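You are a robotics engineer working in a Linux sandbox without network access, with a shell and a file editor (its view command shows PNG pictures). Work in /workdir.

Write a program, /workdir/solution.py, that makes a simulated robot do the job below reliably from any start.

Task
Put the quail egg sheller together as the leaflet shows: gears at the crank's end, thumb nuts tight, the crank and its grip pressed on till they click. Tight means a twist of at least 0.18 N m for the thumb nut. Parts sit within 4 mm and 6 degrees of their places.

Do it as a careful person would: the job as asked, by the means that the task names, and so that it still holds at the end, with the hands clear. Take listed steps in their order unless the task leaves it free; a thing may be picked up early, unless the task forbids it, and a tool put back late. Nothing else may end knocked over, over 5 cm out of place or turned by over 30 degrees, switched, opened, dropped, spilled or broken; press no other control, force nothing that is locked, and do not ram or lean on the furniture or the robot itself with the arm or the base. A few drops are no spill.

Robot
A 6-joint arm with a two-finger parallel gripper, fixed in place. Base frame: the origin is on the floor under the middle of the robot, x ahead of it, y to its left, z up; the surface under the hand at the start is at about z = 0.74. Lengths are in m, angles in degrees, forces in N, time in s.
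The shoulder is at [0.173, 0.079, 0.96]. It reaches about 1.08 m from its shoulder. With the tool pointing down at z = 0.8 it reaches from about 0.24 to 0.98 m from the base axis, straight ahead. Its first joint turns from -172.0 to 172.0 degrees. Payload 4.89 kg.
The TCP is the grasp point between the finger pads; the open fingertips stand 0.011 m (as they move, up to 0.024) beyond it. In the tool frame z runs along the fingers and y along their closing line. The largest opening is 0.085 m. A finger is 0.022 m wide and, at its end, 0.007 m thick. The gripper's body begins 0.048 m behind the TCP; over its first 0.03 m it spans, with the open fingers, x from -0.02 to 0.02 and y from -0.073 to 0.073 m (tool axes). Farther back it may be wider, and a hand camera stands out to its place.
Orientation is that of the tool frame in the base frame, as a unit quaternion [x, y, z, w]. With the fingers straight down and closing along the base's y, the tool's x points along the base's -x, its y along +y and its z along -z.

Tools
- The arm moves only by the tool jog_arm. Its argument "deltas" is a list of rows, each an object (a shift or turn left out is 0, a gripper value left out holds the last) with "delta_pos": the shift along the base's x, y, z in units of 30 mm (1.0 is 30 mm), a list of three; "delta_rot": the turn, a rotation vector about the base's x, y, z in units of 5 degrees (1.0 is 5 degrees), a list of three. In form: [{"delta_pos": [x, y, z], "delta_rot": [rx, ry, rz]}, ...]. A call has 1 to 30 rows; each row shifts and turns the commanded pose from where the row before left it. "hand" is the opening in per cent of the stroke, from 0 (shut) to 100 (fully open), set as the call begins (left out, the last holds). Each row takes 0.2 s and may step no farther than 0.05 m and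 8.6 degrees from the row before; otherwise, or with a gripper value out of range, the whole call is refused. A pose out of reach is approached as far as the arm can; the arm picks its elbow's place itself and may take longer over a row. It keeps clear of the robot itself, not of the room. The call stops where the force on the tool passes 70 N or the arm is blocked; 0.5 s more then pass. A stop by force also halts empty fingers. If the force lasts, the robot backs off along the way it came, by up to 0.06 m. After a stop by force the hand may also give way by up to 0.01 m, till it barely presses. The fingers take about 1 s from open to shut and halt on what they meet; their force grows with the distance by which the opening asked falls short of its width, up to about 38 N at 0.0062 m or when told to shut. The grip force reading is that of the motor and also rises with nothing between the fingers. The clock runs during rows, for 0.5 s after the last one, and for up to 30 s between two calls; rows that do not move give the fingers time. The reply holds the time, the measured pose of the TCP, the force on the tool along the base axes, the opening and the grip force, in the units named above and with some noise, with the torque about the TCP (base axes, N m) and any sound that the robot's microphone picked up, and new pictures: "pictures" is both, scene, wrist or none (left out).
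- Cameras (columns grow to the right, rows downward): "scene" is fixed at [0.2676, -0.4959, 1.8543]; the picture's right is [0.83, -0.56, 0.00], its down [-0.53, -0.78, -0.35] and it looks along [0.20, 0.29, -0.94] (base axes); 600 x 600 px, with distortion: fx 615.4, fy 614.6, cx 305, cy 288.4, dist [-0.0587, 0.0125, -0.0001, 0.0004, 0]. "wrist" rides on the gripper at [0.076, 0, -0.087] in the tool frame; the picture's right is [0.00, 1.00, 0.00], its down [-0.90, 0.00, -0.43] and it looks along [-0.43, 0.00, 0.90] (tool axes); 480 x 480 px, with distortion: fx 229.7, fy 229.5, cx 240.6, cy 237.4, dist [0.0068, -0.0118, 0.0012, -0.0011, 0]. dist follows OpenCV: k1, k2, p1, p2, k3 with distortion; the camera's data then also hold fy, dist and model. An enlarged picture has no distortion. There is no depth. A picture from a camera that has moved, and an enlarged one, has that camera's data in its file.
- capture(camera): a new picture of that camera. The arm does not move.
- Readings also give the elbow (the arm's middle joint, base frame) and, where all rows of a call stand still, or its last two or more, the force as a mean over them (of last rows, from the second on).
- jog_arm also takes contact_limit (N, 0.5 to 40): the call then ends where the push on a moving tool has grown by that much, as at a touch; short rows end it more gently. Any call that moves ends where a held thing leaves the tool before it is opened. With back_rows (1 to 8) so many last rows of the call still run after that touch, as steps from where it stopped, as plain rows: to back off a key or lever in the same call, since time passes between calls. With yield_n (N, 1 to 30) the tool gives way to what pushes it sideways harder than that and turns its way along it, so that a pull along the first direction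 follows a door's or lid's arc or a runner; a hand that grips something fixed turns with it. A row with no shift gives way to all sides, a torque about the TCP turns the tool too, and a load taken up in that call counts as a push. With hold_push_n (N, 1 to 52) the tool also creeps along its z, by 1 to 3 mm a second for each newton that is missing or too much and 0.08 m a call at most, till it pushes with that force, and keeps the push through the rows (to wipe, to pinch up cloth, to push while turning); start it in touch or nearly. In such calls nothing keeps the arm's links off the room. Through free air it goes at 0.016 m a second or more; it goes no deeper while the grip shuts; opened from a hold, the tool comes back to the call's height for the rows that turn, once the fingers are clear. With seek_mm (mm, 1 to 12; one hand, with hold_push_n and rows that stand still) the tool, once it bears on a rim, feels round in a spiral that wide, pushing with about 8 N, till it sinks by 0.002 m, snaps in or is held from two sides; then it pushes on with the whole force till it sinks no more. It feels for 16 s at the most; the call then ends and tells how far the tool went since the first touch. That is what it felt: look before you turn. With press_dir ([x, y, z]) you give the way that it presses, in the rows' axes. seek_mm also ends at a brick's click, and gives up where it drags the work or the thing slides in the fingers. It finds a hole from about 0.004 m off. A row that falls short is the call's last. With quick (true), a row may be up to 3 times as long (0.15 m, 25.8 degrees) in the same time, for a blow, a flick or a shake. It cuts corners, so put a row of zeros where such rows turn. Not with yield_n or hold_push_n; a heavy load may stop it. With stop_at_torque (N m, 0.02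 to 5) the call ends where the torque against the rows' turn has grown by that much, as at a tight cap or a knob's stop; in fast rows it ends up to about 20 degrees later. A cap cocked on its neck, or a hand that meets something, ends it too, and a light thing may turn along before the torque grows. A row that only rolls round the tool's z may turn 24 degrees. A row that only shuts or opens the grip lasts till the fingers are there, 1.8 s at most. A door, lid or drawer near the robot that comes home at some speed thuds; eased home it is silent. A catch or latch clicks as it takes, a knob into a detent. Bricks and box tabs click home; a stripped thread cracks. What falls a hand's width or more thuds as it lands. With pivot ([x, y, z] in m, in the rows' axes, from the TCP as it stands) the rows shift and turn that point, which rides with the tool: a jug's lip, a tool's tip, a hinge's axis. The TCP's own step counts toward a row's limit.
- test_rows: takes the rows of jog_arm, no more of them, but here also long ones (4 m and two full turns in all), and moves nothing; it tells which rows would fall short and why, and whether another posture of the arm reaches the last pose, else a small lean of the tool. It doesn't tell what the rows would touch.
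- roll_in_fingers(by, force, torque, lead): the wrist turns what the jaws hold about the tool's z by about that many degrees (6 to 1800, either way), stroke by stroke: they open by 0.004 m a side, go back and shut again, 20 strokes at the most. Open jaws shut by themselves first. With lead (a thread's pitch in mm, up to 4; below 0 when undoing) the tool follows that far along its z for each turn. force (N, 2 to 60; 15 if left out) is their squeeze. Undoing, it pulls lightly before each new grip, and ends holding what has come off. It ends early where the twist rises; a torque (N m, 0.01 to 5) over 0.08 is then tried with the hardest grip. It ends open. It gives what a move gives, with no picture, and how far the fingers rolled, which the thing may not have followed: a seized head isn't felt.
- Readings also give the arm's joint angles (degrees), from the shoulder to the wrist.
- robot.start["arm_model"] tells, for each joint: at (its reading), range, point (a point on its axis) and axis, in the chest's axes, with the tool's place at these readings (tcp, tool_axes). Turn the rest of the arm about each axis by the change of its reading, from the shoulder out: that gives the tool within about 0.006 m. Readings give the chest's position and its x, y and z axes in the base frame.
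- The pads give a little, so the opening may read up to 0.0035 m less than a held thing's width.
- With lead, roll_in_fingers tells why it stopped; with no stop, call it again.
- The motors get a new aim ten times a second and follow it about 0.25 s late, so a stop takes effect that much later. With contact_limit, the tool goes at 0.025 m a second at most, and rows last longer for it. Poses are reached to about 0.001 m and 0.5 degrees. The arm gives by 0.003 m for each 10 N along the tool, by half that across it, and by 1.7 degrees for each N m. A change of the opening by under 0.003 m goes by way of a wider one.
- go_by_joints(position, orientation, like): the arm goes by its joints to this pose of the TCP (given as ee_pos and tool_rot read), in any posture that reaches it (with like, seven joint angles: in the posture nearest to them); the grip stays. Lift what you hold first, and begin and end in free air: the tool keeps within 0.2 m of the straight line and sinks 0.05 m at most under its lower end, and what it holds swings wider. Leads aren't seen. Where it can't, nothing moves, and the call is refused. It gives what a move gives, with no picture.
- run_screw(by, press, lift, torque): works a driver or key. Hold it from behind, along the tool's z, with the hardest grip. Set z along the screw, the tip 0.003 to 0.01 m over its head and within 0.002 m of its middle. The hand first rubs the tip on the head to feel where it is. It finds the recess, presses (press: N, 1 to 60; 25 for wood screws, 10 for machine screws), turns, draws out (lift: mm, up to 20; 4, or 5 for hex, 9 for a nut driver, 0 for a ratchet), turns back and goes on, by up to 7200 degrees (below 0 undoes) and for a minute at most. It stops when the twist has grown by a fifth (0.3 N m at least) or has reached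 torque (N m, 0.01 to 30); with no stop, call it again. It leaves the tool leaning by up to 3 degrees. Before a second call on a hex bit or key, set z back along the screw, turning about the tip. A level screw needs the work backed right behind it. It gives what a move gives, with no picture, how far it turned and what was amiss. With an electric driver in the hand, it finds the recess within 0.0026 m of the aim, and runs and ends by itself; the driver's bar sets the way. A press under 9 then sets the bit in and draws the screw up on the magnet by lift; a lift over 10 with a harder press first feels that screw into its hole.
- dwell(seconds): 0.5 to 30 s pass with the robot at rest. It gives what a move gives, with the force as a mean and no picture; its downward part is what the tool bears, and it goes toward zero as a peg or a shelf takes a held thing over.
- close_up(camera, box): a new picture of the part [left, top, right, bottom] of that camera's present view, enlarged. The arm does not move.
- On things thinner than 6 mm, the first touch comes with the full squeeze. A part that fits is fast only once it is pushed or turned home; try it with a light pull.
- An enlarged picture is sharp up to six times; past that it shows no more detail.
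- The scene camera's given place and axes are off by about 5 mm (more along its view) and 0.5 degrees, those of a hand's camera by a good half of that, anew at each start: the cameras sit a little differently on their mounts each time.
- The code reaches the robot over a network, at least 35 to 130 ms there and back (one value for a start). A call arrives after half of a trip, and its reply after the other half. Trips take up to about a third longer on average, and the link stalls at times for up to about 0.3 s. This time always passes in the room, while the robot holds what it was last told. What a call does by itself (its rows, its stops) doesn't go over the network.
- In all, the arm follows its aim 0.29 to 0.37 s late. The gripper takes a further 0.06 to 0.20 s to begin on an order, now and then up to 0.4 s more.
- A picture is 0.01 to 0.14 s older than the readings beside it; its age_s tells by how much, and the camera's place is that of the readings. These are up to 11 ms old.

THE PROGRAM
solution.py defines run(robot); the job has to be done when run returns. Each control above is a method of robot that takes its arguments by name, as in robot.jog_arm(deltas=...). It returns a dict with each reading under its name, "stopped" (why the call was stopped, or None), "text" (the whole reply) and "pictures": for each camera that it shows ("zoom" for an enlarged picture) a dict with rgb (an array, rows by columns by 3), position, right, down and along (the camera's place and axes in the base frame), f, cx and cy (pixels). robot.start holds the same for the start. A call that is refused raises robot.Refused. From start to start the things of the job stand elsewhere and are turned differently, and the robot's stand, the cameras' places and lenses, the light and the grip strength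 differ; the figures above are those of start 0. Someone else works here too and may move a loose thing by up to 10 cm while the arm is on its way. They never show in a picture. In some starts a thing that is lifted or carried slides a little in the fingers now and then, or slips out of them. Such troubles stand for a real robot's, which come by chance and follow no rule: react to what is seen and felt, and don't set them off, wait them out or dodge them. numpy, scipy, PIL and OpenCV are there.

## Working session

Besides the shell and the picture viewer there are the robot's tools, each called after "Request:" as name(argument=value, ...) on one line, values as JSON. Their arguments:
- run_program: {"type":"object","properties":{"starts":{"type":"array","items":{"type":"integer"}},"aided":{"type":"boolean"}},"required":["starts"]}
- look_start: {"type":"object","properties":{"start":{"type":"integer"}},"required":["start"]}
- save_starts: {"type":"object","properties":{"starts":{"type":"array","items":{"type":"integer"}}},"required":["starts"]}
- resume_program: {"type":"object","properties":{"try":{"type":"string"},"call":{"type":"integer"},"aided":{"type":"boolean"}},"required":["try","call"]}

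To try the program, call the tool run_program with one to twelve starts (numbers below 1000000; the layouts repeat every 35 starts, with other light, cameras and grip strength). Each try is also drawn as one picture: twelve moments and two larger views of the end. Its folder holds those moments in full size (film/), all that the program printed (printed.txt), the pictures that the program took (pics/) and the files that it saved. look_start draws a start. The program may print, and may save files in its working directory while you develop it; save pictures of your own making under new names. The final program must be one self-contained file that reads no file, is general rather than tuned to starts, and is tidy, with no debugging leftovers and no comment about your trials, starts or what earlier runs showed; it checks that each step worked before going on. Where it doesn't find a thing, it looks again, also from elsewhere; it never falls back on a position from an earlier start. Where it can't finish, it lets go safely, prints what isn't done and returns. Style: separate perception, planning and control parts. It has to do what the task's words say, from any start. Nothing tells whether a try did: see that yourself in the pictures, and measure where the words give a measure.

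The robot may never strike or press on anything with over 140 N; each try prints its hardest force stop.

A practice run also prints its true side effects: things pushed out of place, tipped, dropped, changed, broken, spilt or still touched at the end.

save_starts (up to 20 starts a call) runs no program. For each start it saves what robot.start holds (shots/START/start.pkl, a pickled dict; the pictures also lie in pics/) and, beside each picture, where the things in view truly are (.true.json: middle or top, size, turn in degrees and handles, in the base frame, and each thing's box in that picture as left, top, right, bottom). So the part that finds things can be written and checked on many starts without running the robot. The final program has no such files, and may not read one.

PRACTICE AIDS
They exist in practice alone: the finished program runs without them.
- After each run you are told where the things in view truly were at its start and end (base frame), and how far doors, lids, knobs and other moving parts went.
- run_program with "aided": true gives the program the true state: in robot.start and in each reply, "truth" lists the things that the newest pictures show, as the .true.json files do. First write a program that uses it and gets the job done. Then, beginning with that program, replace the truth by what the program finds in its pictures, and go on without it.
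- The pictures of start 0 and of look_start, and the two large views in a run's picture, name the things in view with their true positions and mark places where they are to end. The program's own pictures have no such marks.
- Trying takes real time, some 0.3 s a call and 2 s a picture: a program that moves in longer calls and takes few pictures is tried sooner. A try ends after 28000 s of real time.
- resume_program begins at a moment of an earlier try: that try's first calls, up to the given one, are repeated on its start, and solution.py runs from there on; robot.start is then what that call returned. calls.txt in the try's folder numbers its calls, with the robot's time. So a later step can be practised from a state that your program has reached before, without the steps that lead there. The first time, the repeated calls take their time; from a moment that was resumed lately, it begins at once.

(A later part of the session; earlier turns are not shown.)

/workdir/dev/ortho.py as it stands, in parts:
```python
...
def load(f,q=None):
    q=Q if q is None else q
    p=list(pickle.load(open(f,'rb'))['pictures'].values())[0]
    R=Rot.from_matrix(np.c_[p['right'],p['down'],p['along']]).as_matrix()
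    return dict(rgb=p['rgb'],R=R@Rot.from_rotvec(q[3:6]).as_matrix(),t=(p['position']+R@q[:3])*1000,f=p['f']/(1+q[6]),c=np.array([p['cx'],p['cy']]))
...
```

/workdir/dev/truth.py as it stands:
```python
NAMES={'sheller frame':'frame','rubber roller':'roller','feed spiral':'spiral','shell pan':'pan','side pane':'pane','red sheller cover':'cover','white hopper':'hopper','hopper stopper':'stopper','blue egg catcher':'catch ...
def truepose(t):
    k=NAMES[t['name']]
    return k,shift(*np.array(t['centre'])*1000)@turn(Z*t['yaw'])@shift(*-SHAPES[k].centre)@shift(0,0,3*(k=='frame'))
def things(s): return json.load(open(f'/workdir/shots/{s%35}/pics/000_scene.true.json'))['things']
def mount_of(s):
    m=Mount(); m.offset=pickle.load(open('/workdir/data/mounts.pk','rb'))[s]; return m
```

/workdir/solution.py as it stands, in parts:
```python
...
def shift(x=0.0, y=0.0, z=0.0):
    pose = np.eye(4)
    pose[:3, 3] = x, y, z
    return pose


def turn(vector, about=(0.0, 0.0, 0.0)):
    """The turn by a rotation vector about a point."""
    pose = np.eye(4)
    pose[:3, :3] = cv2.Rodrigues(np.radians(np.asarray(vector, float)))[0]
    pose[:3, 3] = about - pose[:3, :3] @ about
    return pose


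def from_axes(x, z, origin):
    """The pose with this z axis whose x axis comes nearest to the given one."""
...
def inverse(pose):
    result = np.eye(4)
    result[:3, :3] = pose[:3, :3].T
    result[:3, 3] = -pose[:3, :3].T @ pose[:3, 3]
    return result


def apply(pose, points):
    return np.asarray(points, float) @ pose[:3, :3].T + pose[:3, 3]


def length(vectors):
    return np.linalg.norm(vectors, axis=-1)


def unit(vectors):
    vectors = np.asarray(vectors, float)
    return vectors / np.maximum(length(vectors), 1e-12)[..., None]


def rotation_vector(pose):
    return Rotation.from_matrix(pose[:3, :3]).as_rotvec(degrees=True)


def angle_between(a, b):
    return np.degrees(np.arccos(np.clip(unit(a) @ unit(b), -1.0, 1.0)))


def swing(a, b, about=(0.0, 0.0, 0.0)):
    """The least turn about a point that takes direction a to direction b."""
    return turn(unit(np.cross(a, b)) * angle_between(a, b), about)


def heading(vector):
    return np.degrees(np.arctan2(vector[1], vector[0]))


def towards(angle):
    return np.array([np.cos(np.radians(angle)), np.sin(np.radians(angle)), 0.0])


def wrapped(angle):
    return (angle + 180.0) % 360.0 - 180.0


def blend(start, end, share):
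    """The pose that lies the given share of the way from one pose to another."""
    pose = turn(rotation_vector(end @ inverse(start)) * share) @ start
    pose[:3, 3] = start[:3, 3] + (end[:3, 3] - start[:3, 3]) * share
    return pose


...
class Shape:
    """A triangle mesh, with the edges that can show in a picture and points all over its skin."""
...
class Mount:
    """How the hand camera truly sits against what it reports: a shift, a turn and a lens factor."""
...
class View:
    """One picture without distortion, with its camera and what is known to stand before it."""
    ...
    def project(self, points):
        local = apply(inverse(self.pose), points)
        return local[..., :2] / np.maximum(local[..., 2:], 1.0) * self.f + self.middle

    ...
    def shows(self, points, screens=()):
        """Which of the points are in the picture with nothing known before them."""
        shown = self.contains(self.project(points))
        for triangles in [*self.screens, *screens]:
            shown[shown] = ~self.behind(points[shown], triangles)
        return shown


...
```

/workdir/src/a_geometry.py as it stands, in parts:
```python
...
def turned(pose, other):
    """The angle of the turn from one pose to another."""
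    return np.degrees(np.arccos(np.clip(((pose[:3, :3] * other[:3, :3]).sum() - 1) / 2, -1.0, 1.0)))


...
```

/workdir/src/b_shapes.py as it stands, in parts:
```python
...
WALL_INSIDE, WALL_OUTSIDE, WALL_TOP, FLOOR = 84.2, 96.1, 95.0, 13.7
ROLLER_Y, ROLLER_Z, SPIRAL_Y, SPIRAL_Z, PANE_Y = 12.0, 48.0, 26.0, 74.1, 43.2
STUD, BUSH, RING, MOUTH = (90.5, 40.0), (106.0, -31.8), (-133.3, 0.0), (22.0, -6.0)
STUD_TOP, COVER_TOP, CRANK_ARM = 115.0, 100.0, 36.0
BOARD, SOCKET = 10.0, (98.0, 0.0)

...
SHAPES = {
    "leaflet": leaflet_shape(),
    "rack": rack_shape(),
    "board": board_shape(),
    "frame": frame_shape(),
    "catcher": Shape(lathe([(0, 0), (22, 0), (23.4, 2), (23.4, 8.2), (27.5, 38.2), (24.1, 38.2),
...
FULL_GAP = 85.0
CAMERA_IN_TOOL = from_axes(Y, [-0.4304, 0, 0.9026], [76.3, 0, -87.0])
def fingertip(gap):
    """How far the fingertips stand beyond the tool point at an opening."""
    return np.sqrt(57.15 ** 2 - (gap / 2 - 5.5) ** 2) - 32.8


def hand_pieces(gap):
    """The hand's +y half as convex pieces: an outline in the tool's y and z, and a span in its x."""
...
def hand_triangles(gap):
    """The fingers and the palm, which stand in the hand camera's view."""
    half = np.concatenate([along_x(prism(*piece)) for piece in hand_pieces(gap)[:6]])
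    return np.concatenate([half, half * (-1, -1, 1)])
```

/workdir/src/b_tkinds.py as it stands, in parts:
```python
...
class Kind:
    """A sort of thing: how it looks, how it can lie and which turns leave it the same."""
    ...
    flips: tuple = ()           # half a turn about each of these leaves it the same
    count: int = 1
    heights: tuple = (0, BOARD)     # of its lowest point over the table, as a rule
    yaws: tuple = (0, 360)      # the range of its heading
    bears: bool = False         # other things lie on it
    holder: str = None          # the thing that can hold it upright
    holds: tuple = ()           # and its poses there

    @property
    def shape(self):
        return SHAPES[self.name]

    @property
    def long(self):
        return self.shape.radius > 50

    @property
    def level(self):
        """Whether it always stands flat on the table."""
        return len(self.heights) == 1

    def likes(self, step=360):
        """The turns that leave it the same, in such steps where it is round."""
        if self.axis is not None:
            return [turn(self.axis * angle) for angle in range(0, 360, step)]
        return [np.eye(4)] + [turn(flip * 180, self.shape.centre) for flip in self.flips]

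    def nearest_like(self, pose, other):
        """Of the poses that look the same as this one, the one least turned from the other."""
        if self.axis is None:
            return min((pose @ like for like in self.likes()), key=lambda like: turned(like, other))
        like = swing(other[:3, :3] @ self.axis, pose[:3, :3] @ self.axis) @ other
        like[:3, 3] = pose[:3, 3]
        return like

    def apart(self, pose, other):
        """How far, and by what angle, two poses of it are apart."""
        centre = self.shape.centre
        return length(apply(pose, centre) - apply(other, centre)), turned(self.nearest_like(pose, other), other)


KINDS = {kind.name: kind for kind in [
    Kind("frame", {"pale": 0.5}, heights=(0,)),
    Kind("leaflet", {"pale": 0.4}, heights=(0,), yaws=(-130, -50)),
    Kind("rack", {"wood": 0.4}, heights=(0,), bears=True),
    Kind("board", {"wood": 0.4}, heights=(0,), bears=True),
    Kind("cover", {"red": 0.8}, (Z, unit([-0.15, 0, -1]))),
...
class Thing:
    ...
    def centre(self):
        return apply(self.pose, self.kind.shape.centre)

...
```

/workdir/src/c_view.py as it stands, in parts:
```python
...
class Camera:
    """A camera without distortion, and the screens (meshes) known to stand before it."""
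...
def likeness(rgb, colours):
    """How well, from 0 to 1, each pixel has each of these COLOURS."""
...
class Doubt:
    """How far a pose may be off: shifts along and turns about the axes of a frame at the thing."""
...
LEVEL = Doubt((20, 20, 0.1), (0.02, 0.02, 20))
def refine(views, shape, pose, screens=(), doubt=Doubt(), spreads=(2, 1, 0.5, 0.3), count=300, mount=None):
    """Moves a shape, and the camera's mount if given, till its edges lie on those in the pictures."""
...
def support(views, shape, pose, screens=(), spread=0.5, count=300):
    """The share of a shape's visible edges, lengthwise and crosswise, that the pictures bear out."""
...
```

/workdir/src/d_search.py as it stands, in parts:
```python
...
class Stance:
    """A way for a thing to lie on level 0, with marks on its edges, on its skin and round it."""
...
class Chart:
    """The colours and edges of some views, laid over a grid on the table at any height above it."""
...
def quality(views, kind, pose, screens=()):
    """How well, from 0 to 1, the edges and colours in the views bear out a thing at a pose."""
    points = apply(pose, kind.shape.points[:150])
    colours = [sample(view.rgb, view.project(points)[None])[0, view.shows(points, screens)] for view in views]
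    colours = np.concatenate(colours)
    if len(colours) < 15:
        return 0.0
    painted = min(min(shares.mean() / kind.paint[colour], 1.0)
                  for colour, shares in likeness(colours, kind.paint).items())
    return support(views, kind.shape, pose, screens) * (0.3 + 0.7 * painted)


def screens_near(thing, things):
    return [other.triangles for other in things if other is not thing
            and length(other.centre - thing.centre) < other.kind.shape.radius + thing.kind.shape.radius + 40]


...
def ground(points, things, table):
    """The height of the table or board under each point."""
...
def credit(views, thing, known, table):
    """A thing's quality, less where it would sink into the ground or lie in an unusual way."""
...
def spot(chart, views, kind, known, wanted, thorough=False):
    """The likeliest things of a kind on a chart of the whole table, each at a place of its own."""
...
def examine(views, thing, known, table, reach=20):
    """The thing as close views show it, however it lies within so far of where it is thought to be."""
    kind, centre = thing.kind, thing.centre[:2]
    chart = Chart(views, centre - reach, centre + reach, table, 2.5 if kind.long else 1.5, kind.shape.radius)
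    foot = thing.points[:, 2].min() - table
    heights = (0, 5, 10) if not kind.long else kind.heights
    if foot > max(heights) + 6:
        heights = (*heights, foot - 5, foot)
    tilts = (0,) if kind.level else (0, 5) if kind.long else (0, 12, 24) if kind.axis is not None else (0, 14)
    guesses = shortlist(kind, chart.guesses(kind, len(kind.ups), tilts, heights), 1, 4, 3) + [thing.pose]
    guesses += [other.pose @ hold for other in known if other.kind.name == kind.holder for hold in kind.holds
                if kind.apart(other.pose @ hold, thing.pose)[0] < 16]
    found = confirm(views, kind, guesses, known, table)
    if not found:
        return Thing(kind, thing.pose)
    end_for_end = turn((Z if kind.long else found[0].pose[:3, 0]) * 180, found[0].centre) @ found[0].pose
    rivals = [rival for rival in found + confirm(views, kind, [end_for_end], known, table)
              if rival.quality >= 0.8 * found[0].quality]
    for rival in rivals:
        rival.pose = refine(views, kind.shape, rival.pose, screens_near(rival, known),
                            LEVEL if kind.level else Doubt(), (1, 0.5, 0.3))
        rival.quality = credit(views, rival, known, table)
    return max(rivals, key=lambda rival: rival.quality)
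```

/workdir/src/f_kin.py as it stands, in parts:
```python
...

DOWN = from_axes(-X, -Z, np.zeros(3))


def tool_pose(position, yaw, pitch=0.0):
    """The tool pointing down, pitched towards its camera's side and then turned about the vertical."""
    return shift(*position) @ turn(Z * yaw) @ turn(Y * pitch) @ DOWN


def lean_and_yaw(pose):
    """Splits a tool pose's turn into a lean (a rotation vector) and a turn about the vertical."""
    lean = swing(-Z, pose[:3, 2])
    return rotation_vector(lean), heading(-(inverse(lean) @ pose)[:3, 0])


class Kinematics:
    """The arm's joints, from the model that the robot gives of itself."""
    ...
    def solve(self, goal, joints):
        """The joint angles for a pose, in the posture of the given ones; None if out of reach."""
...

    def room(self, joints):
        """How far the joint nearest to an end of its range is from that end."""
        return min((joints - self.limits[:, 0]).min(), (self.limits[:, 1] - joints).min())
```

```bash
cd /workdir && python - <<'E'
s=open('src/d_search.py').read()
s=s.replace('''    return max(rivals, key=lambda rival: rival.quality)
''','''    return settled(views, max(rivals, key=lambda rival: rival.quality), known, table)


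def settled(views, thing, known, table):
    """The thing standing flat on the ground, if the views allow that; else the thing as it is."""
    up = max((Z, -Z, Y, -Y), key=lambda way: way @ thing.pose[2, :3])
    if thing.kind.axis is X or angle_between(thing.pose[2, :3], up) > 7:
        return thing
    flat = Thing(thing.kind, swing(thing.pose[:3, :3] @ up, Z, thing.centre) @ thing.pose)
    fall = flat.points[:, 2].min() - ground(flat.points, known, table).max()
    if abs(fall) > 4:
        return thing
    flat.pose = refine(views, flat.kind.shape, shift(z=-fall) @ flat.pose, screens_near(flat, known), LEVEL)
    flat.quality = credit(views, flat, known, table)
    return flat if flat.quality > (0.85 if flat.kind.long else 0.97) * thing.quality else thing
''')
open('src/d_search.py','w').write(s)

s=open('src/f_kin.py').read()
a=s.index("    def room(self")
s=s[:a]+'''    def posture(self, goal):
        """The joint angles for a pose, with the elbow up and well within their ranges, or None."""
        swung = heading(goal[:3, 3] - self.points[0]) - heading(self.tool[:3, 3] - self.points[0])
        spun = lean_and_yaw(goal)[1] - lean_and_yaw(self.tool)[1]
        joints = self.solve(goal, self.zero + [swung, 0, 0, 0, 0, swung - spun])
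        if joints is None:
            return None
        joints[-1] = wrapped(joints[-1])
        room = np.minimum(joints - self.limits[:, 0], self.limits[:, 1] - joints)
        return joints if np.all(room > (8, 8, 12, 8, 8, 14)) and joints[4] > 20 else None

    def wrist(self, joints):
        """Points along the forearm's end and the wrist, each the middle of a ball of WRIST_RADIUS."""
        points = self.forward(joints)[1]
        return np.array([(points[2] + 3 * points[3]) / 4, points[3], points[3:5].mean(0), points[4], points[5]])


@functools.lru_cache(maxsize=None)
def hand_planes(gap):
    """The planes that bound the hand's pieces, as seven rows of coefficients for each piece."""
    pieces = []
    for corners, x0, x1 in hand_pieces(gap):
        corners = np.asarray(corners, float)
        normals = unit(np.roll(corners, -1, axis=0) - corners)[:, ::-1] * (1, -1)
        planes = [(0, *normal, -normal @ corner) for normal, corner in zip(normals, corners)
                  if abs(corner[0]) > 1e-6 or normal[0] > -0.99]
        pieces.append(np.resize([(-1, 0, 0, x0), (1, 0, 0, -x1), *planes], (7, 4)))
    return np.array(pieces, np.float32)


def hand_clearance(tool, gap, points):
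    """How far, up to 15 mm, the hand at a pose and an opening keeps from all these points."""
    x, y, z = apply(inverse(tool), points).T
    near = (np.abs(x - 20) < 95) & (np.abs(y) < 92) & (z < 40)
    folded = np.array([x[near], np.abs(y[near]), z[near], np.ones(near.sum())], np.float32)
    return (hand_planes(round(gap, 1)) @ folded).max(1).min(initial=15.0)


@functools.lru_cache(maxsize=None)
def hand_points(gap):
    """Points along the edges of the hand's pieces."""
    half = np.array([(x, *corner) for corners, x0, x1 in hand_pieces(gap) for corner in corners
                     for x in np.linspace(x0, x1, 2 + int((x1 - x0) / 20))])
    return np.concatenate([half, half * (1, -1, 1)])


class Terrain:
    """The height of whatever stands on the table, widened by a margin."""
    CELL, CORNER, SIZE = 5.0, np.array([-200.0, -1200.0]), 420

    def __init__(self, things, table, margin=15):
        heights = np.full((self.SIZE, self.SIZE), table)
        for thing in things:
            np.maximum.at(heights, self._cells(thing.points), thing.points[:, 2])
        self.heights = ndimage.maximum_filter(heights, 2 * int(margin / self.CELL) + 1)

    def _cells(self, points):
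        return tuple(np.clip((points[:, :2] - self.CORNER) / self.CELL, 0, self.SIZE - 1).astype(int).T)

    def under(self, points):
        return self.heights[self._cells(points)]

    def headroom(self, points):
        return (points[:, 2] - self.under(points)).min()


def straight(start, end, step=45.0):
    """Poses along a line, no farther apart than a step and than a row may turn."""
    count = int(max(length(end[:3, 3] - start[:3, 3]) / step, turned(start, end) / 8)) + 1
    return [blend(start, end, (index + 1) / count) for index in range(count)]


def route(start, goal, spin, body, terrain, headroom):
    """Poses from start to goal that turn by about the spin and keep the body over the terrain."""
    (lean, yaw), (goal_lean, goal_yaw) = lean_and_yaw(start), lean_and_yaw(goal)
    spin = spin + wrapped(goal_yaw - yaw - spin)
    way = goal[:3, 3] - start[:3, 3]
    count = 3 * (int(max(length(way) / 42, (abs(spin) + length(goal_lean - lean)) / 7.5)) + 1)
    poses = [shift(*start[:3, 3] + share * way) @ turn(lean + share * (goal_lean - lean))
             @ turn(Z * (yaw + share * spin)) @ DOWN for share in np.linspace(0, 1, count + 1)]
    needs = ndimage.maximum_filter1d([pose[2, 3] + headroom - terrain.headroom(apply(pose, body))
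                                      for pose in poses], 7)
    arch = np.minimum(np.maximum.accumulate(needs), np.maximum.accumulate(needs[::-1])[::-1])
    stops = [shift(z=max(height - pose[2, 3], 0)) @ pose for pose, height in zip(poses, arch)][::3]
    path = straight(start, stops[0]) + stops[:1] if stops[0][2, 3] > start[2, 3] + 1 else []
    for here, there in zip(stops, stops[1:]):
        path += straight(here, there)
    return path + (stops[-1:] + straight(stops[-1], goal, 25) if stops[-1][2, 3] > goal[2, 3] else [])
'''
s=s.replace("DOWN = from_axes(-X, -Z, np.zeros(3))\n","DOWN = from_axes(-X, -Z, np.zeros(3))\nWRIST_RADIUS = 60.0\n")
open('src/f_kin.py','w').write(s)
E
cat > src/e_eye.py <<'E'


# ==================================================================================================
# Perception: the hand camera, and what is known of the table
# ==================================================================================================

class Eye:
    """Takes pictures with the hand camera."""

    def __init__(self, robot):
        self.robot, self.mount = robot, Mount()
        self.width = robot.start["pictures"]["wrist"]["rgb"].shape[1]
        self.whole = self.take((0, 0), 1, ())

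    def take(self, corner, share, screens):
        """A square part of the view; its corner and its side are shares of the whole width."""
        box = np.r_[corner, np.add(corner, share)] * self.width
        reply = self.robot.close_up(camera="wrist", box=np.round(box).tolist())
        return View(reply["pictures"]["zoom"], self.mount, screens)

    def camera(self, tool, screens):
        """The camera as it would be with the tool at a pose."""
        return Camera(tool @ CAMERA_IN_TOOL, self.whole.f, self.whole.middle, self.whole.size, self.mount, screens)

    def shoot(self, tool, screens, points, margin):
        """A picture that shows as much as it can of these points and a margin round them."""
        camera = self.camera(tool, screens)
        spread = (points[:, None] + margin * np.array([X, -X, Y, -Y])).reshape(-1, 3)
        pixels = np.clip(camera.project(spread) / self.width, 0, 1)
        share = max(np.ptp(pixels, axis=0).max(), 1 / 6)
        return self.take(np.clip((pixels.min(0) + pixels.max(0) - share) / 2, 0, 1 - share), share, screens)


class World:
    """The things on the table, the parts already in the frame and the part in the hand."""

    def __init__(self):
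        self.table = ROUGH_TABLE
        self.things = []
        self.seated = {}
        self.held = None

    def all(self, name):
        return [thing for thing in self.things if thing.kind.name == name]

    def loose(self, name):
        return [thing for thing in self.all(name) if thing not in self.seated.values()]

    def without(self, *things):
        """The things that stand or lie somewhere, but for these."""
        return [thing for thing in self.things if thing not in things and thing is not self.held]

    @property
    def frame(self):
        return self.seated["frame"]

    def sheller(self):
        """The frame and the parts in it as one thing."""
        to_frame = inverse(self.frame.pose)
        shape = Shape(*[apply(to_frame, thing.triangles) for thing in self.seated.values()])
        return Thing(Kind("sheller", {}, heights=(0,), shape=shape), self.frame.pose)

    def move_sheller(self, pose):
        change = pose @ inverse(self.frame.pose)
        for thing in self.seated.values():
            thing.pose = change @ thing.pose
E
cat > src/g_grasp.py <<'E'


@dataclass(eq=False)
class Grasp:
    """A way to hold a part: the tool's pose in the part's own frame, and the width between the pads."""
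    pose: np.ndarray
    width: float
    cost: float
    fitting: bool               # the part can be fitted when it is held so


def pinches(centre, width, depths, cost=0.0, closing=Y, approach=-Z, pitches=(0,), asides=(0,), fitting=True):
    """Grasps across a point, with the fingertips so deep beyond it and pitched about the closing line."""
    level = from_axes(np.cross(closing, approach), approach, centre)
    return [Grasp(level @ turn(Y * pitch) @ shift(aside, 0, depth - fingertip(width)) @ turn(Z * half), width,
                  cost + 0.4 * (depths[0] - depth) + 0.2 * abs(aside), fitting)
            for depth, pitch, aside, half in itertools.product(depths, pitches, asides, (0, 180))]


def turning_pinches(centre, width, depths, **options):
    """Slanted grasps, by which a part can be laid on another side."""
    pitches = [side * pitch for pitch in (30, 45, 60, 120, 135, 150) for side in (1, -1)]
    return pinches(centre, width, depths, 2.0, pitches=pitches, asides=(0, 4, -4), fitting=False, **options)


GRASPS = {
    "catcher": (pinches((0, 0, 36), 55, (12, 8))
                + pinches((0, 25, 32), 3.4, (7,), 3, unit([0, 1, -0.125]), unit([0, -0.125, -1]))
                + turning_pinches((0, 0, 32), 54, (10, 5, 0))),
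    "pan": (pinches((0, 0, 10), 58, (4, 1)) + pinches((0, 28, 10), 2, (4, 1), 2)
            + turning_pinches((0, 0, 9), 58, (4, 0))),
    "roller": [grasp for x in (4, -12, 20, -30, 38) for grasp in pinches((x, 0, 0), 22, (5, 3.5), abs(x - 4) / 10)],
    "spiral": [grasp for x in (9, -7, 25, -25, 43) for grasp in pinches((x, 0, 0), 19, (5, 3.5), abs(x - 9) / 10)],
    "pane": pinches((0, 0, 74), 3, (7, 5, 3)),
    "cover": pinches((-24, 0, 15), 16, (7.5, 4)),
    "nut": pinches((0, 0, 11), 27.4, (5.5, 3)) + turning_pinches((0, 0, 10), 27.4, (5, 2, 0)),
    "shaft": pinches((0, 0, 100), 14, (9,)) + turning_pinches((0, 0, 95), 14, (4, 2, 0)),
    "hopper": (pinches((0, 0, 28), 54, (6, 0)) + pinches((0, 25.2, 35), 3.6, (6,), 3)
               + turning_pinches((0, 0, 23), 54, (8, 3))),
    "crank": pinches((0, 0, 9), 21.6, (6, 3)) + turning_pinches((0, 0, 8), 21.6, (4, 1)),
    "stopper": pinches((0, 0, 18), 15.7, (5, 3)) + turning_pinches((0, 0, 8.7), 53.7, (6, 2)),
    "grip": pinches((0, 0, 15), 17.9, (7, 2)) + turning_pinches((0, 0, 13), 17.9, (5, 2, 0)),
}


@dataclass
class Reach:
    """A grasp at one pose of its part: where the tool is then, and how far the fingers can open."""
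    grasp: Grasp
    pose: np.ndarray
    opening: float
    cost: float

    @property
    def tool(self):
        return self.pose @ self.grasp.pose


@dataclass
class Step:
    """One part's way into the sheller."""
    name: str
    kind: str
    base: str                   # the step whose part it sits on
    seat: np.ndarray            # its pose on that part
    gates: tuple                # heights over the seat at which it enters something, the highest first
    finish: str = "lay"         # or "screw", or "click"


def leaflet_steps(far):
    """The steps in the leaflet's order; of a pair, the part on the frame's far side (y = ±1) comes first."""
    def pair(kind, seat, gates, finish="lay"):
        return [Step(f"{which} {kind}", kind, "frame", shift(side * seat[0], side * seat[1], seat[2]), gates, finish)
                for which, side in (("first", far), ("second", -far))]

    return [Step("catcher", "catcher", "frame", shift(*RING, FLOOR), (7,)),
            Step("pan", "pan", "frame", shift(z=FLOOR), (WALL_TOP - FLOOR, 4.5)),
            *pair("roller", (0, ROLLER_Y, ROLLER_Z), (59, 50, 14)),
            Step("spiral", "spiral", "frame", shift(0, SPIRAL_Y, SPIRAL_Z), (38, 24)),
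            *pair("pane", (0, PANE_Y, FLOOR), (WALL_TOP - FLOOR,)),
            Step("cover", "cover", "frame", shift(z=WALL_TOP), (STUD_TOP - WALL_TOP,)),
            *pair("nut", (*STUD, COVER_TOP), (STUD_TOP - COVER_TOP,), "screw"),
            Step("shaft", "shaft", "frame", shift(*BUSH, FLOOR), (COVER_TOP - FLOOR, 66, 16.5)),
            Step("hopper", "hopper", "cover", shift(*MOUTH, -2.3), (7.3,)),
            Step("crank", "crank", "shaft", shift(z=108), (12,), "click"),
            Step("stopper", "stopper", "hopper", shift(z=34.3), (7.5,)),
            Step("grip", "grip", "crank", shift(CRANK_ARM, 0, 8.5), (16.5,), "click")]


class Planner:
    """Chooses grasps, places to lay things down and places to look from."""

    def __init__(self, kinematics, world, eye):
        self.kinematics, self.world, self.eye = kinematics, world, eye

    def terrain(self, margin=15):
        return Terrain(self.world.without(), self.world.table, margin)

    def obstacles(self, thing, centre):
        """Points of the table and of all other things near a place."""
        x, y = np.mgrid[-160:160:4, -160:160:4].reshape(2, -1) + centre[:2, None]
        table = np.column_stack([x, y, np.full(x.size, self.world.table)])
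        others = self.world.without(thing)
        points = np.concatenate([table] + [other.points for other in others])
        points = points[length(points - centre) < 230]
        return points[points[:, 2] > ground(points, others, self.world.table) - 1]

    def reaches(self, grasp, poses, obstacles, slacks, least):
        """The poses at which the hand has room for a grasp, the best first."""
        found = []
        for pose, extra in poses:
            tool = pose @ grasp.pose
            lean = angle_between(tool[:3, 2], -Z)
            if lean > 63 or hand_clearance(tool, grasp.width, obstacles) < least:
                continue
            options = []
            for slack in slacks:
                opening = min(grasp.width + 2 * slack, FULL_GAP)
                room = min(hand_clearance(tool @ shift(z=-back), opening, obstacles) for back in (0, 20))
                if room >= least:
                    options.append((6 / (room + 0.5) + 6 / slack, opening))
                if room > 4:
                    break
            if options:
                cost, opening = min(options)
                found.append(Reach(grasp, pose, opening, cost + extra + (lean / 35) ** 2
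                                   + abs(lean_and_yaw(tool)[1] - heading(tool[:3, 3])) / 250))
        return sorted(found, key=lambda reach: reach.cost)

    def within_reach(self, tool, tall):
        """Whether the arm gets to a pose, and a way above it, with its wrist clear of the tall points."""
        joints = self.kinematics.posture(tool)
        if joints is None or self.kinematics.posture(shift(z=90) @ tool) is None:
            return False
        wrist = self.kinematics.wrist(joints)
        return min(tall.query(wrist)[0].min(), wrist[:, 2].min() - self.world.table) > WRIST_RADIUS + 8

    def transfer(self, thing, goals, fitting, barred=()):
        """The best pair of reaches that takes a thing to one of the goals (poses with costs), or None."""
        kind = thing.kind
        starts = [(thing.pose @ like, 0.0) for like in kind.likes(15)]
        here, there = (self.obstacles(thing, poses[0][0][:3, 3]) for poses in (starts, goals))
        tall = cKDTree(np.concatenate([other.points[::8] for other in self.world.without()]))
        best, lowest = None, np.inf
        for grasp in sorted(GRASPS[kind.name], key=lambda grasp: grasp.cost):
            if grasp.cost + 3 > lowest or fitting and not grasp.fitting or grasp in barred:
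                continue
            if hand_clearance(grasp.pose, min(grasp.width + 6, FULL_GAP), kind.shape.points) < 0.5:
                continue
            pair = []
            for poses, obstacles, slacks, least in ((starts, here, (9, 5, 3), 1.0), (goals, there, (6, 3, 1.8), 0.4)):
                reach = next((reach for reach in self.reaches(grasp, poses, obstacles, slacks, least)
                              if self.within_reach(reach.tool, tall)), None)
                if reach is None:
                    break
                pair.append(reach)
            else:
                if grasp.cost + pair[0].cost + pair[1].cost < lowest:
                    best, lowest = pair, grasp.cost + pair[0].cost + pair[1].cost
        return best

    def to_seat(self, thing, step, barred):
        """Reaches that take a part to its seat, or to a little above it where it is only laid in."""
        seat = self.world.seated[step.base].pose @ step.seat
        rises = (0, 3, 6) if step.kind in ("roller", "spiral", "pane") else (0,)
        return self.transfer(thing, [(shift(z=rise) @ seat @ like, 0.4 * rise) for rise in rises
                                     for like in thing.kind.likes(10 if thing.kind.long else 15)], True, barred)

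    def to_free_place(self, thing, barred=()):
        """Reaches that lay a thing down in the open, as nearly the right way up as one move can."""
        kind, place = thing.kind, self.free_place(thing)
        askew = angle_between(thing.pose[2, :3], kind.ups[0])
        for up in kind.ups:
            if up is not kind.ups[0] and angle_between(up, kind.ups[0]) > askew - 20:
                continue
            stance = Stance(kind.shape, swing(up, Z)).pose
            goals = [(shift(*place) @ turn(Z * yaw) @ stance, 0.0) for yaw in range(0, 360, 30)]
            pair = self.transfer(thing, goals, False, barred)
            if pair:
                return pair
        return None

    def free_place(self, thing):
        """A point on level ground near a thing, with room all round it."""
        world, others = self.world, self.world.without(thing)
        x, y = np.mgrid[250:900:5, -850:450:5]
        points = np.column_stack([x.ravel(), y.ravel(), np.zeros(x.size)])
        points[:, 2] = ground(points, others, world.table)
        hull = cv2.convexHull(np.concatenate([other.points[:, :2] for other in others if other.kind.level])
                              .astype(np.float32))
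        inside = cv2.fillConvexPoly(np.zeros(x.shape, np.uint8), ((hull - (250, -850)) / 5)[..., ::-1].astype(int), 1)
        heights = points[:, 2].reshape(x.shape)
        even = (inside > 0) & (ndimage.maximum_filter(heights, 5) == ndimage.minimum_filter(heights, 5))
        bare = Terrain(others, world.table, 0).under(points).reshape(x.shape) < world.table + BOARD + 2
        level_room, free_room = (5 * ndimage.distance_transform_edt(mask).ravel() - thing.kind.shape.radius
                                 for mask in (even, bare))
        merit = 3 * np.minimum(level_room, 25) + np.minimum(free_room, 90) - 0.05 * length(points - thing.centre)
        return points[merit.argmax()]

    def shown(self, tool, screens, points, others):
        """The share of the points that the camera would see; the screens ride with the tool."""
        return self.eye.camera(tool, [apply(tool, screen) for screen in screens]).shows(points, others).mean()

    def viewpoints(self, thing, yaw, count):
        """Tool poses from which the empty hand's camera sees a thing from so many sides."""
        terrain, others = self.terrain(), screens_near(thing, self.world.without())
        yaw = heading(thing.centre) + np.clip(wrapped(yaw - heading(thing.centre)), -100, 100)
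        sight, ring = unit([-0.08, 0, 1]), []
        for side in range(0, 360, 30):
            choice = 0.0, None
            for slant, distance in itertools.product((0.38, 0.2), np.array([250, 310, 400]) + thing.kind.shape.radius / 2):
                way = unit(slant * towards(side) - Z)
                tool = tool_pose((0, 0, 0), yaw)
                tool = swing(tool[:3, :3] @ sight, way) @ tool
                tool = shift(*thing.centre - distance * way - (tool @ CAMERA_IN_TOOL)[:3, 3]) @ tool
                if terrain.headroom(apply(tool, hand_points(FULL_GAP))) > 35 and self.kinematics.posture(tool) is not None:
                    choice = slant + self.shown(tool, [hand_triangles(FULL_GAP)], thing.points[:60], others), tool
                    break
            ring.append(choice)
        chosen = max((ring[first::12 // count] for first in range(12 // count)),
                     key=lambda choices: sum(merit for merit, _ in choices))
        return [tool for _, tool in chosen if tool is not None]

    def side_views(self, tool, body, screens, sheller):
        """Two poses, turned like the tool, from which the camera sees the sheller past the held part."""
        terrain, poses = self.terrain(), []
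        ahead, aside = unit(tool[:3, 0] * (1, 1, 0)), unit(tool[:3, 1] * (1, 1, 0))
        for side in (1, -1):
            options = []
            for forward, sideways in itertools.product((-110, -55, 0, 55), (50, 110)):
                pose = shift(*forward * ahead + side * sideways * aside + 30 * Z) @ tool
                pose = shift(z=max(25 - terrain.headroom(apply(pose, body)), 0)) @ pose
                if self.kinematics.posture(pose) is not None:
                    merit = self.shown(pose, screens, sheller.points[:80], ())
                    options.append((merit - length(pose[:3, 3] - tool[:3, 3]) / 1000, pose))
            poses += [pose for _, pose in sorted(options, key=lambda option: -option[0])[:1]]
        return poses
E
cat > src/h_arm.py <<'E'


# ==================================================================================================
# Control
# ==================================================================================================

class Trouble(Exception):
    """Something did not go as planned; the step can be tried again."""


class Arm:
    """Moves the arm and the fingers, and keeps their latest readings."""

    def __init__(self, robot, kinematics):
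        self.robot, self.kinematics = robot, kinematics
        self.read(robot.start)

    def read(self, reply):
        self.pose = shift(*1000 * np.array(reply["ee_pos"]))
        self.pose[:3, :3] = Rotation.from_quat(reply["tool_rot"]).as_matrix()
        self.gap = 1000 * reply["finger_gap"]
        self.force = np.array(reply.get("mean force", reply["contact_force"]))
        self.joints = np.array(reply["joint angles"])[self.kinematics.moving]
        self.text = reply["text"]
        return reply["stopped"]

    def follow(self, poses, opening=None, **options):
        """Goes through the poses, a row for each; gives why it was stopped, or None."""
        rows = [{"delta_pos": ((there[:3, 3] - here[:3, 3]) / 30).tolist(),
                 "delta_rot": (rotation_vector(there @ inverse(here)) / 5).tolist()}
                for here, there in zip([self.pose, *poses], poses)]
        if opening is not None:
            options["hand"] = float(np.clip(100 * opening / FULL_GAP, 0, 100))
        for first in range(0, len(rows), 30):
            stopped = self.read(self.robot.jog_arm(deltas=rows[first:first + 30], **options))
            if stopped:
                return stopped
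        return None

    def line(self, goal, step=45.0, **options):
        return self.follow(straight(self.pose, goal, step), **options)

    def rest(self, rows, **options):
        return self.follow([self.pose] * rows, **options)

    def set_fingers(self, opening):
        self.rest(1, opening=opening)

    def settle(self, goal, tolerance=0.45, **options):
        """Makes small corrections till the tool is level with a pose to within the tolerance."""
        for _ in range(6):
            error = goal[:3, 3] - self.pose[:3, 3]
            if length(error * (1, 1, 0.4)) < tolerance and turned(goal, self.pose) < 0.3:
                return
            if self.follow([blend(self.pose, goal, 0.75)], **options):
                return

    def travel(self, goal, body, terrain, opening=None, headroom=22):
        """Goes to a pose over whatever stands between; the body is what rides with the tool."""
        joints = self.kinematics.posture(goal)
        if joints is None:
            raise Trouble("a pose is out of the arm's reach")
        change = joints - self.joints
        stopped = self.follow(route(self.pose, goal, change[0] - change[-1], body, terrain, headroom) + [goal], opening)
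        if stopped or length(goal[:3, 3] - self.pose[:3, 3]) > 12:
            raise Trouble(f"the arm did not arrive ({stopped})")

    def roll(self, angle, **options):
        return self.read(self.robot.roll_in_fingers(by=angle, **options))
E
cat > src/i_job.py <<'E'


# ==================================================================================================
# The job
# ==================================================================================================

SURE = 0.42                     # the quality from which a thing counts as seen


class Hand:
    """The arm with its camera and whatever it holds, moving among the known things."""

    def __init__(self, robot):
        kinematics = Kinematics(robot.start)
        self.arm, self.eye, self.world = Arm(robot, kinematics), Eye(robot), World()
        self.planner = Planner(kinematics, self.world, self.eye)
        self.hold = None        # the held part's pose in the tool frame
        self.held_gap = None

    def body(self):
        """Points of the hand and the held part, in the tool frame."""
        held = self.world.held
        if held is None:
            return np.concatenate([hand_points(FULL_GAP), hand_points(45), hand_points(10)])
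        return np.concatenate([hand_points(round(self.arm.gap)), apply(self.hold, held.kind.shape.points[:400])])

    def screens(self, with_part=True):
        """What stands in the camera's view, in the tool frame."""
        held = self.world.held
        return [hand_triangles(self.arm.gap)] + ([apply(self.hold, held.kind.shape.triangles)] if held and with_part else [])

    def go(self, goal, opening=None):
        self.arm.travel(goal, self.body(), self.planner.terrain(), opening)
        self.check_hold()

    def check_hold(self):
        if self.world.held and self.arm.gap < max(self.held_gap - 6, 0.5 * self.held_gap - 0.3):
            raise Trouble(f"the {self.world.held.kind.name} has left the fingers")

    def shoot(self, points, margin, with_part=True):
        tool = self.arm.pose
        return self.eye.shoot(tool, [apply(tool, screen) for screen in self.screens(with_part)], points[:300], margin)

    def visit(self, poses, points, margin, opening=None):
        """Pictures of some points from these poses, the nearest first."""
        views, poses = [], list(poses)
        while poses:
            poses.sort(key=lambda pose: length(pose[:3, 3] - self.arm.pose[:3, 3]) + 4 * turned(pose, self.arm.pose))
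            self.go(poses.pop(0), opening)
            views.append(self.shoot(points, margin))
        return views


class Scout:
    """Moves the camera about to find things, and keeps the world up to date."""

    def __init__(self, hand):
        self.hand, self.arm, self.world, self.planner = hand, hand.arm, hand.world, hand.planner

    def overview(self, x=576, sideways=0):
        """Pictures of the whole table from high above."""
        views, places = [], np.array([-520, -180, 160]) + sideways
        for y in places if self.arm.pose[1, 3] < places[1] else places[::-1]:
            for pitch, lefts in ((0, (0, 7 / 16)), (-25, (7 / 32,)))[:2 if y == places[1] else 1]:
                self.hand.go(tool_pose((x, y, self.world.table + 493), 0, pitch), FULL_GAP)
                screens = [apply(self.arm.pose, screen) for screen in self.hand.screens()]
                views += [self.hand.eye.take((left, 0), 9 / 16, screens) for left in lefts]
        return views

    def chart(self, views, kind=None):
        if kind and kind.name == "leaflet":
            return Chart(views, (550, -500), (1100, 200), self.world.table, 4, kind.shape.radius)
        return Chart(views, (270, -850), (920, 420), self.world.table, 3, 200)

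    def first_look(self):
        """Finds the frame, calibrates the camera on it, and then finds all the other things."""
        self.arm.line(shift(z=max(self.world.table + 400 - self.arm.pose[2, 3], 0)) @ self.arm.pose, opening=FULL_GAP)
        for x, sideways in ((576, 0), (610, 90)):
            views = self.overview(x, sideways)
            for frame in spot(self.chart(views), views, KINDS["frame"], [], 1)[:2]:
                if self.calibrate(frame, views):
                    self.world.things, self.world.seated = [frame], {"frame": frame}
                    self.take_stock(views)
                    return
        raise Trouble("the sheller's frame is not to be seen")

    def calibrate(self, frame, views):
        """Finds how the camera sits, and the table's height, from views of the frame; gives whether it could."""
        poses = []
        for yaw, pitch, distance, aside in ((-90, 0, 330, 0.3), (0, 24, 330, 0), (0, -28, 330, 0), (90, 0, 330, 0.3),
                                            (90, 0, 330, -0.3), (-90, 0, 330, -0.3)):
            tool = tool_pose((0, 0, 0), yaw + heading(frame.centre), pitch)
            camera = tool @ CAMERA_IN_TOOL
            tool = shift(*frame.centre - apply(camera, distance * unit([aside, -0.35, 1]))) @ tool
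            tool[2, 3] = max(tool[2, 3], self.world.table + 300)
            if self.arm.kinematics.posture(tool) is not None:
                poses.append(tool)
        near, mount = self.hand.visit(poses, frame.points, 20), self.hand.eye.mount
        frame.pose = refine(views + near, frame.kind.shape, frame.pose, spreads=(5, 4, 3, 2, 1, 0.5, 0.3),
                            count=500, mount=mount)
        frame.quality = quality(near, frame.kind, frame.pose)
        if frame.quality < SURE:
            mount.offset = np.eye(4)
            return False
        self.world.table = apply(frame.pose, (-22, 0, 0))[2]
        frame.pose = shift(*frame.pose[:2, 3], self.world.table) @ turn(Z * heading(frame.pose[:3, 0]))
        return True

    def take_stock(self, views, thorough=()):
        """Finds every thing that is not yet in the sheller."""
        world, chart = self.world, self.chart(views)
        world.things = list(world.seated.values())
        for kind in KINDS.values():
            wanted = kind.count - len(world.all(kind.name))
            if wanted:
                found = spot(self.chart(views, kind) if kind.name == "leaflet" else chart, views, kind, world.things,
                             wanted, kind.name in thorough)
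                world.things += [thing for thing in found[:wanted] if thing.quality > 0.2]

    def study(self, thing):
        """Looks closely at a thing to learn just how it lies; gives the views, or None if it is not there."""
        world, yaw = self.world, lean_and_yaw(self.arm.pose)[1]
        for reach in (20, 130, 20):
            views = self.hand.visit(self.planner.viewpoints(thing, yaw, 3), thing.points, reach + 10, FULL_GAP)
            found = examine(views, thing, world.without(thing), world.table, reach)
            if found.quality >= SURE or reach > 20 and found.quality > 0.3:
                thing.pose, thing.quality = found.pose, found.quality
                if reach == 20:
                    return views
            elif reach > 20:
                break
        return None

    def find(self, name):
        """A loose thing of a kind with close views of it, looking again and from elsewhere if need be."""
        for place in (None, (576, 0), (520, -110), (620, 110)):
            if place:
                views = self.overview(*place)
                self.track_sheller(self.world.sheller(), views)
                self.take_stock(views, [name])
            for thing in sorted(self.world.loose(name), key=lambda thing: thing.centre[0]):
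                views = self.study(thing)
                if views:
                    return thing, views
        raise Trouble(f"the {name} is not to be found")

    def track_sheller(self, sheller, views):
        """Brings the sheller's pose up to date; gives how far it has moved."""
        world, kind = self.world, sheller.kind
        others = world.without(*world.seated.values())
        screens = screens_near(sheller, others)
        pose = refine(views, kind.shape, world.frame.pose, screens, LEVEL, count=1000)
        sheller.quality = support(views, kind.shape, pose, screens, count=1000)
        if sheller.quality < SURE:
            found = examine(views, sheller, [], world.table, 130)
            if found.quality > sheller.quality:
                pose, sheller.quality = refine(views, kind.shape, found.pose, screens, LEVEL, count=1000), found.quality
        if sheller.quality < 0.3:
            raise Trouble("the sheller is not where it was")
        moved = length(apply(pose, kind.shape.corners) - apply(world.frame.pose, kind.shape.corners)).max()
        world.move_sheller(pose)
        sheller.pose = pose
        return moved

    def measure_hold(self, view):
        """Brings the held part's pose in the hand up to date."""
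        hand, held, tool = self.hand, self.world.held, self.arm.pose
        doubt = Doubt((2, 0.7, 1.5), (0.7, 4, 0.7 if held.kind.long else 3), tool @ shift(z=fingertip(self.arm.gap) - 6))
        fits = []
        for x, z, pitch in ((0, 0, 0), (0, 4, 0), (4, 0, 0), (-4, 0, 0), (0, 0, 6), (0, 0, -6), (0, -4, 0),
                            (0, 8, 0), (0, 2, 14), (0, 2, -14), (9, 0, 0), (-9, 0, 0)):
            guess = doubt.frame @ shift(x, 0, z) @ turn(Y * pitch) @ inverse(doubt.frame) @ tool @ hand.hold
            pose = refine([view], held.kind.shape, guess, (), doubt, (2, 1, 0.5, 0.3) if fits else (1, 0.5, 0.3), 500)
            fits.append((quality([view], held.kind, pose) - 0.03 * bool(fits), pose))
            if len(fits) == 6 and max(merit for merit, _ in fits) == fits[0][0] > 0.5:
                break
        held.quality, held.pose = max(fits, key=lambda fit: fit[0])
        if held.quality < 0.25:
            raise Trouble(f"the {held.kind.name} is not in the fingers as it was")
        hand.hold = inverse(tool) @ held.pose


class Fitter:
    """Picks the parts up and puts them in their places."""

    def __init__(self, hand, scout):
        self.hand, self.scout = hand, scout
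        self.arm, self.world, self.planner = hand.arm, hand.world, hand.planner

    def do(self, step):
        """Fits one part, trying again after whatever goes wrong."""
        for _ in range(8):
            try:
                thing, views = self.scout.find(step.kind)
                pair = self.planner.to_seat(thing, step, ())
                if pair is None:
                    self.rearrange(thing, views)
                    continue
                self.pick(thing, views, pair[0])
                self.fit(step, pair[1])
                self.check(step, thing)
                return
            except Trouble as trouble:
                print(f"{step.name}: {trouble}")
                self.let_go()
        raise Trouble(f"the {step.name} could not be fitted")

    def pick(self, thing, views, reach):
        """Grasps a thing and lifts it clear of what holds it."""
        arm, hand, kind = self.arm, self.hand, thing.kind
        hand.go(reach.tool @ shift(z=-42), reach.opening)
        view, screens = hand.shoot(thing.points, 10), screens_near(thing, self.world.without())
        pose = refine([view], kind.shape, reach.pose, screens, Doubt((1, 1, 0.1), (0.05, 0.05, 0.3)), (1, 0.5, 0.3))
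        if quality([view], kind, pose, screens) < 0.55 * thing.quality or kind.apart(pose, reach.pose)[0] > 3:
            raise Trouble(f"the {kind.name} has been moved")
        tool = blend(reach.pose, pose, 0.5) @ reach.grasp.pose
        stopped = arm.line(tool @ shift(z=-24), 5, contact_limit=5)
        if not stopped:
            arm.settle(tool @ shift(z=-24), 0.8)
            stopped = arm.line(tool, 2.5, contact_limit=5)
        if stopped:
            arm.line(arm.pose @ shift(z=-30), 10)
            raise Trouble(f"the fingers met something on the way to the {kind.name}")
        arm.settle(tool, 0.6)
        arm.set_fingers(0)
        hand.hold = inverse(reach.grasp.pose)
        hand.hold[[0, 2], 3] += (inverse(arm.pose) @ tool)[[0, 2], 3]
        self.world.held, hand.held_gap = thing, arm.gap
        if not -5 < arm.gap - reach.grasp.width < 4:
            arm.set_fingers(reach.opening)
            self.world.held = None
            raise Trouble(f"the fingers did not close on the {kind.name}")
        if arm.line(shift(z=28) @ tool, 4, contact_limit=15):
            raise Trouble(f"the {kind.name} did not come up")
        hand.check_hold()
        self.scout.measure_hold(hand.shoot(apply(arm.pose @ hand.hold, kind.shape.points), 10, False))

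    def tool_for(self, pose, near):
        """The tool's pose that puts the held part at a pose, turned as little as can be from another."""
        hold = self.hand.hold
        return self.world.held.kind.nearest_like(pose, near @ hold) @ inverse(hold)

    def seat(self, step):
        return self.world.seated[step.base].pose @ step.seat

    def fit(self, step, reach):
        """Takes the held part to its seat and lets go of it there."""
        arm, hand, world = self.arm, self.hand, self.world
        sheller, thing = world.sheller(), world.held
        rise = apply(reach.pose, thing.kind.shape.centre)[2] - apply(self.seat(step), thing.kind.shape.centre)[2]
        planned = inverse(world.frame.pose) @ reach.tool
        for _ in range(3):
            tool = self.tool_for(self.seat(step), world.frame.pose @ planned)
            above = sheller.points[:, 2].max() + 12 - apply(tool, hand.body())[:, 2].min()
            poses = self.planner.side_views(shift(z=above) @ tool, hand.body(), hand.screens(), sheller)
            views = hand.visit(poses, sheller.points, 30)
            if self.scout.track_sheller(sheller, views) < 15 and self.line_up(step, sheller, views, tool):
                break
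        else:
            raise Trouble("the sheller does not keep still")
        tool = self.tool_for(self.seat(step), arm.pose)
        {"lay": self.lay, "screw": self.screw, "click": self.click}[step.finish](step, tool, rise)
        self.release(reach.opening)

    def line_up(self, step, sheller, views, tool):
        """From just over the seat, measures the held part and what it goes on; gives whether that is there."""
        hand, world = self.hand, self.world
        held, base = world.held, world.seated[step.base]
        hand.go(shift(z=step.gates[0] + 26) @ self.tool_for(self.seat(step), tool))
        points = apply(self.arm.pose @ hand.hold, held.kind.shape.points[:150])
        view = hand.shoot(np.concatenate([points, points - 45 * Z]), 25, False)
        self.scout.measure_hold(view)
        view.screens.append(held.triangles)
        pose = refine([view], sheller.kind.shape, sheller.pose, (), Doubt((0.5, 0.5, 0.1), (0.02, 0.02, 0.05)),
                      (1, 0.5, 0.3), 1000)
        if support([view], sheller.kind.shape, pose, spread=0.8, count=1000) < 0.25:
            return False
        if base is not world.frame:
            base.pose = refine([*views, view, view], base.kind.shape, base.pose, screens_near(base, world.without()),
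                               Doubt((1, 1, 0.2), (0.3, 0.3, 3)), (1, 0.5, 0.3))
        else:
            world.move_sheller(blend(sheller.pose, pose, 0.5))
        return True

    def lower(self, tool, gates, floor):
        """Lowers the held part through the gates towards its seat, feeling for each, down to a height."""
        arm, offset = self.arm, np.zeros(3)
        for gate, after in zip(gates, [*gates[1:], -np.inf]):
            through = max(gate - 7, after + 2, floor)
            for radius, angle in [(0, 0)] + [(r, a + 45 * (r == 2)) for r in (1, 2) for a in (0, 180, 90, 270)]:
                aim = shift(*offset + radius * towards(angle + heading(tool[:3, 0]))) @ tool
                arm.line(shift(z=gate + 2.5) @ aim, 3.5, contact_limit=6)
                arm.settle(shift(z=gate + 2.5) @ aim, contact_limit=6)
                stopped = arm.line(shift(z=through) @ aim, 1.0, contact_limit=4)
                self.hand.check_hold()
                if not stopped or arm.pose[2, 3] - tool[2, 3] < max(through + 1, 1.5):
                    offset = aim[:3, 3] - tool[:3, 3]
                    break
            else:
                raise Trouble("it does not go in")
        return shift(*offset) @ tool

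    def lay(self, step, tool, rise):
        arm = self.arm
        tool = self.lower(tool, step.gates, rise + 0.5)
        for height, pace in ((rise + 4, 3.0), (rise - 0.7, 0.8)):
            for _ in range(4):
                if arm.pose[2, 3] - tool[2, 3] < max(height, 1) or not arm.line(shift(z=height) @ tool, pace, contact_limit=4):
                    break

    def screw(self, step, tool, rise):
        arm = self.arm
        arm.line(shift(z=step.gates[0] + 2.5) @ tool, 4, contact_limit=6)
        arm.settle(shift(z=step.gates[0] + 2.5) @ tool)
        arm.line(shift(z=step.gates[0] - 8) @ tool, 0.8, contact_limit=3)
        for _ in range(6):
            if arm.roll(1800, torque=0.23, lead=1.0) or "twist" in arm.text:
                return
        raise Trouble("the nut does not get tight")

    def click(self, step, tool, rise):
        arm = self.arm
        tool = self.lower(tool, step.gates, step.gates[0] - 5)
        for limit in (12, 20, 30):
            arm.line(shift(z=-6) @ tool, 0.8, contact_limit=limit)
            if "click" in arm.text:
                return
        raise Trouble("it did not click")

    def release(self, opening):
        """Opens the fingers and draws them back along themselves."""
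        arm, thing = self.arm, self.world.held
        thing.pose = arm.pose @ self.hand.hold
        arm.set_fingers(opening)
        self.world.held = None
        arm.line(arm.pose @ shift(z=-30), 5, contact_limit=10)

    def check(self, step, thing):
        """Looks whether a part sits in its place, and counts it as part of the sheller if so."""
        world, kind, seat = self.world, thing.kind, self.seat(step)
        left_at, thing.pose = thing.pose, seat
        poses = self.planner.viewpoints(thing, lean_and_yaw(self.arm.pose)[1], 3)
        views, screens = self.hand.visit(poses, thing.points, 20, FULL_GAP), screens_near(thing, world.without())
        fits = [refine(views, kind.shape, guess, screens, Doubt((3, 3, 3), (3, 3, 5)), spreads, 500)
                for guess, spreads in ((seat, (1, 0.5, 0.3)), (left_at, (2, 1, 0.5, 0.3)))]
        thing.quality, pose = max(((quality(views, kind, fit, screens), fit) for fit in fits), key=lambda fit: fit[0])
        thing.pose = kind.nearest_like(pose, seat)
        distance, angle = kind.apart(thing.pose, seat)
        if thing.quality < 0.3 or distance > 3 or angle > 4:
            raise Trouble("it does not sit in its place")
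        world.seated[step.name] = thing

    def rearrange(self, thing, views):
        """Lays a thing that cannot be fitted as it lies down in a better way."""
        pair = self.planner.to_free_place(thing)
        if pair is None:
            raise Trouble(f"there is no way to take hold of the {thing.kind.name}")
        self.pick(thing, views, pair[0])
        self.put_down(pair[1])

    def put_down(self, reach):
        tool = self.tool_for(reach.pose, reach.tool)
        self.hand.go(shift(z=25) @ tool)
        self.scout.measure_hold(self.hand.shoot(apply(self.arm.pose @ self.hand.hold, self.world.held.kind.shape.points), 10, False))
        tool = self.tool_for(reach.pose, reach.tool)
        self.arm.line(shift(z=5) @ tool, 4, contact_limit=4)
        self.arm.line(shift(z=-1.5) @ tool, 0.7, contact_limit=2)
        self.release(reach.opening)

    def let_go(self):
        """After a trouble, gets the hand empty and clear."""
        if self.world.held:
            self.release(self.arm.gap + 10)


def run(robot):
    hand = Hand(robot)
    scout, steps = Scout(hand), leaflet_steps(1)
    try:
        scout.first_look()
        steps = leaflet_steps(1 if hand.world.frame.pose[0, 1] > 0 else -1)
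        for step in steps:
            Fitter(hand, scout).do(step)
        print("The sheller is put together.")
    except Trouble as trouble:
        print(f"Stopped: {trouble}. Not done:", ", ".join(step.name for step in steps if step.name not in hand.world.seated))
E
python - <<'E'
s=open('/workdir/src/b_tkinds.py').read()
s=s.replace('''
    @property
    def shape(self):
        return SHAPES[self.name]
''','''    shape: Shape = None

    def __post_init__(self):
        self.shape = self.shape or SHAPES[self.name]
''')
open('/workdir/src/b_tkinds.py','w').write(s)
s=open('/workdir/src/b_shapes.py').read()
s=s.replace("BOARD, SOCKET =","ROUGH_TABLE = 740.0\nBOARD, SOCKET =")
open('/workdir/src/b_shapes.py','w').write(s)
s=open('/workdir/src/d_search.py').read()
s=s.replace('''    painted = min(min(shares.mean() / kind.paint[colour], 1.0)
                  for colour, shares in likeness(colours, kind.paint).items())''','''    painted = min([1.0] + [shares.mean() / kind.paint[colour]
                           for colour, shares in likeness(colours, kind.paint).items()])''')
open('/workdir/src/d_search.py','w').write(s)
E
cat > dev/head.py <<'E'
import os; os.environ['OPENBLAS_NUM_THREADS']='1'
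E
cat > dev/tail.py <<'E'


# ---- development logging ----
import pickle,time,traceback,resource,re
np.set_printoptions(precision=1,suppress=True,linewidth=200); cv2.setNumThreads(1)
_LOG=open('log.txt','w',buffering=1); _S={'clock':0,'call':0,'view':0,'truth':None,'depth':0}
os.makedirs('v',exist_ok=True)
_NAMES={'sheller frame':'frame','rubber roller':'roller','feed spiral':'spiral','shell pan':'pan','side pane':'pane','red sheller cover':'cover','white hopper':'hopper','hopper stopper':'stopper','blue egg catcher':'catcher','worm shaft':'shaft','thumb nut':'nut','crank':'crank','red crank grip':'grip'}
def log(*a): print(f"[{_S['call']} {_S['clock']:.0f}s cpu{time.process_time():.0f}]",*a,file=_LOG)
_print=print
def print(*a,**k):
    _print(*a,**k)
    if 'file' not in k: log('PRINT',*a)
def _pp(T): return f'{T[:3,3]} r{rotation_vector(T)}'
def _true(th):
    c=[t for t in _S['truth'] or [] if _NAMES.get(t['name'])==th.kind.name]
    if not c: return ''
    t=min(c,key=lambda t:length(np.array(t['centre'])*1000-th.centre)); return f" true-est {np.array(t['centre'])*1000-th.centre} tilt {t.get('tilt')} yaw {t.get('yaw')}"
def _th(t): return f'{t.kind.name} q{t.quality:.2f} c{t.centre} yaw {heading(t.pose[:3,0]):.1f} up{t.pose[2,:3]*57.3}'+_true(t)
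class _Robot:
    def __init__(s,r): s.r=r; s.start=r.start; s.Refused=r.Refused
    def __getattr__(s,n):
        def f(**k):
            r=getattr(s.r,n)(**k); _S['call']+=1; _S['clock']=r.get('clock',_S['clock'])
            if r.get('truth'): _S['truth']=r['truth']
            if n!='close_up':
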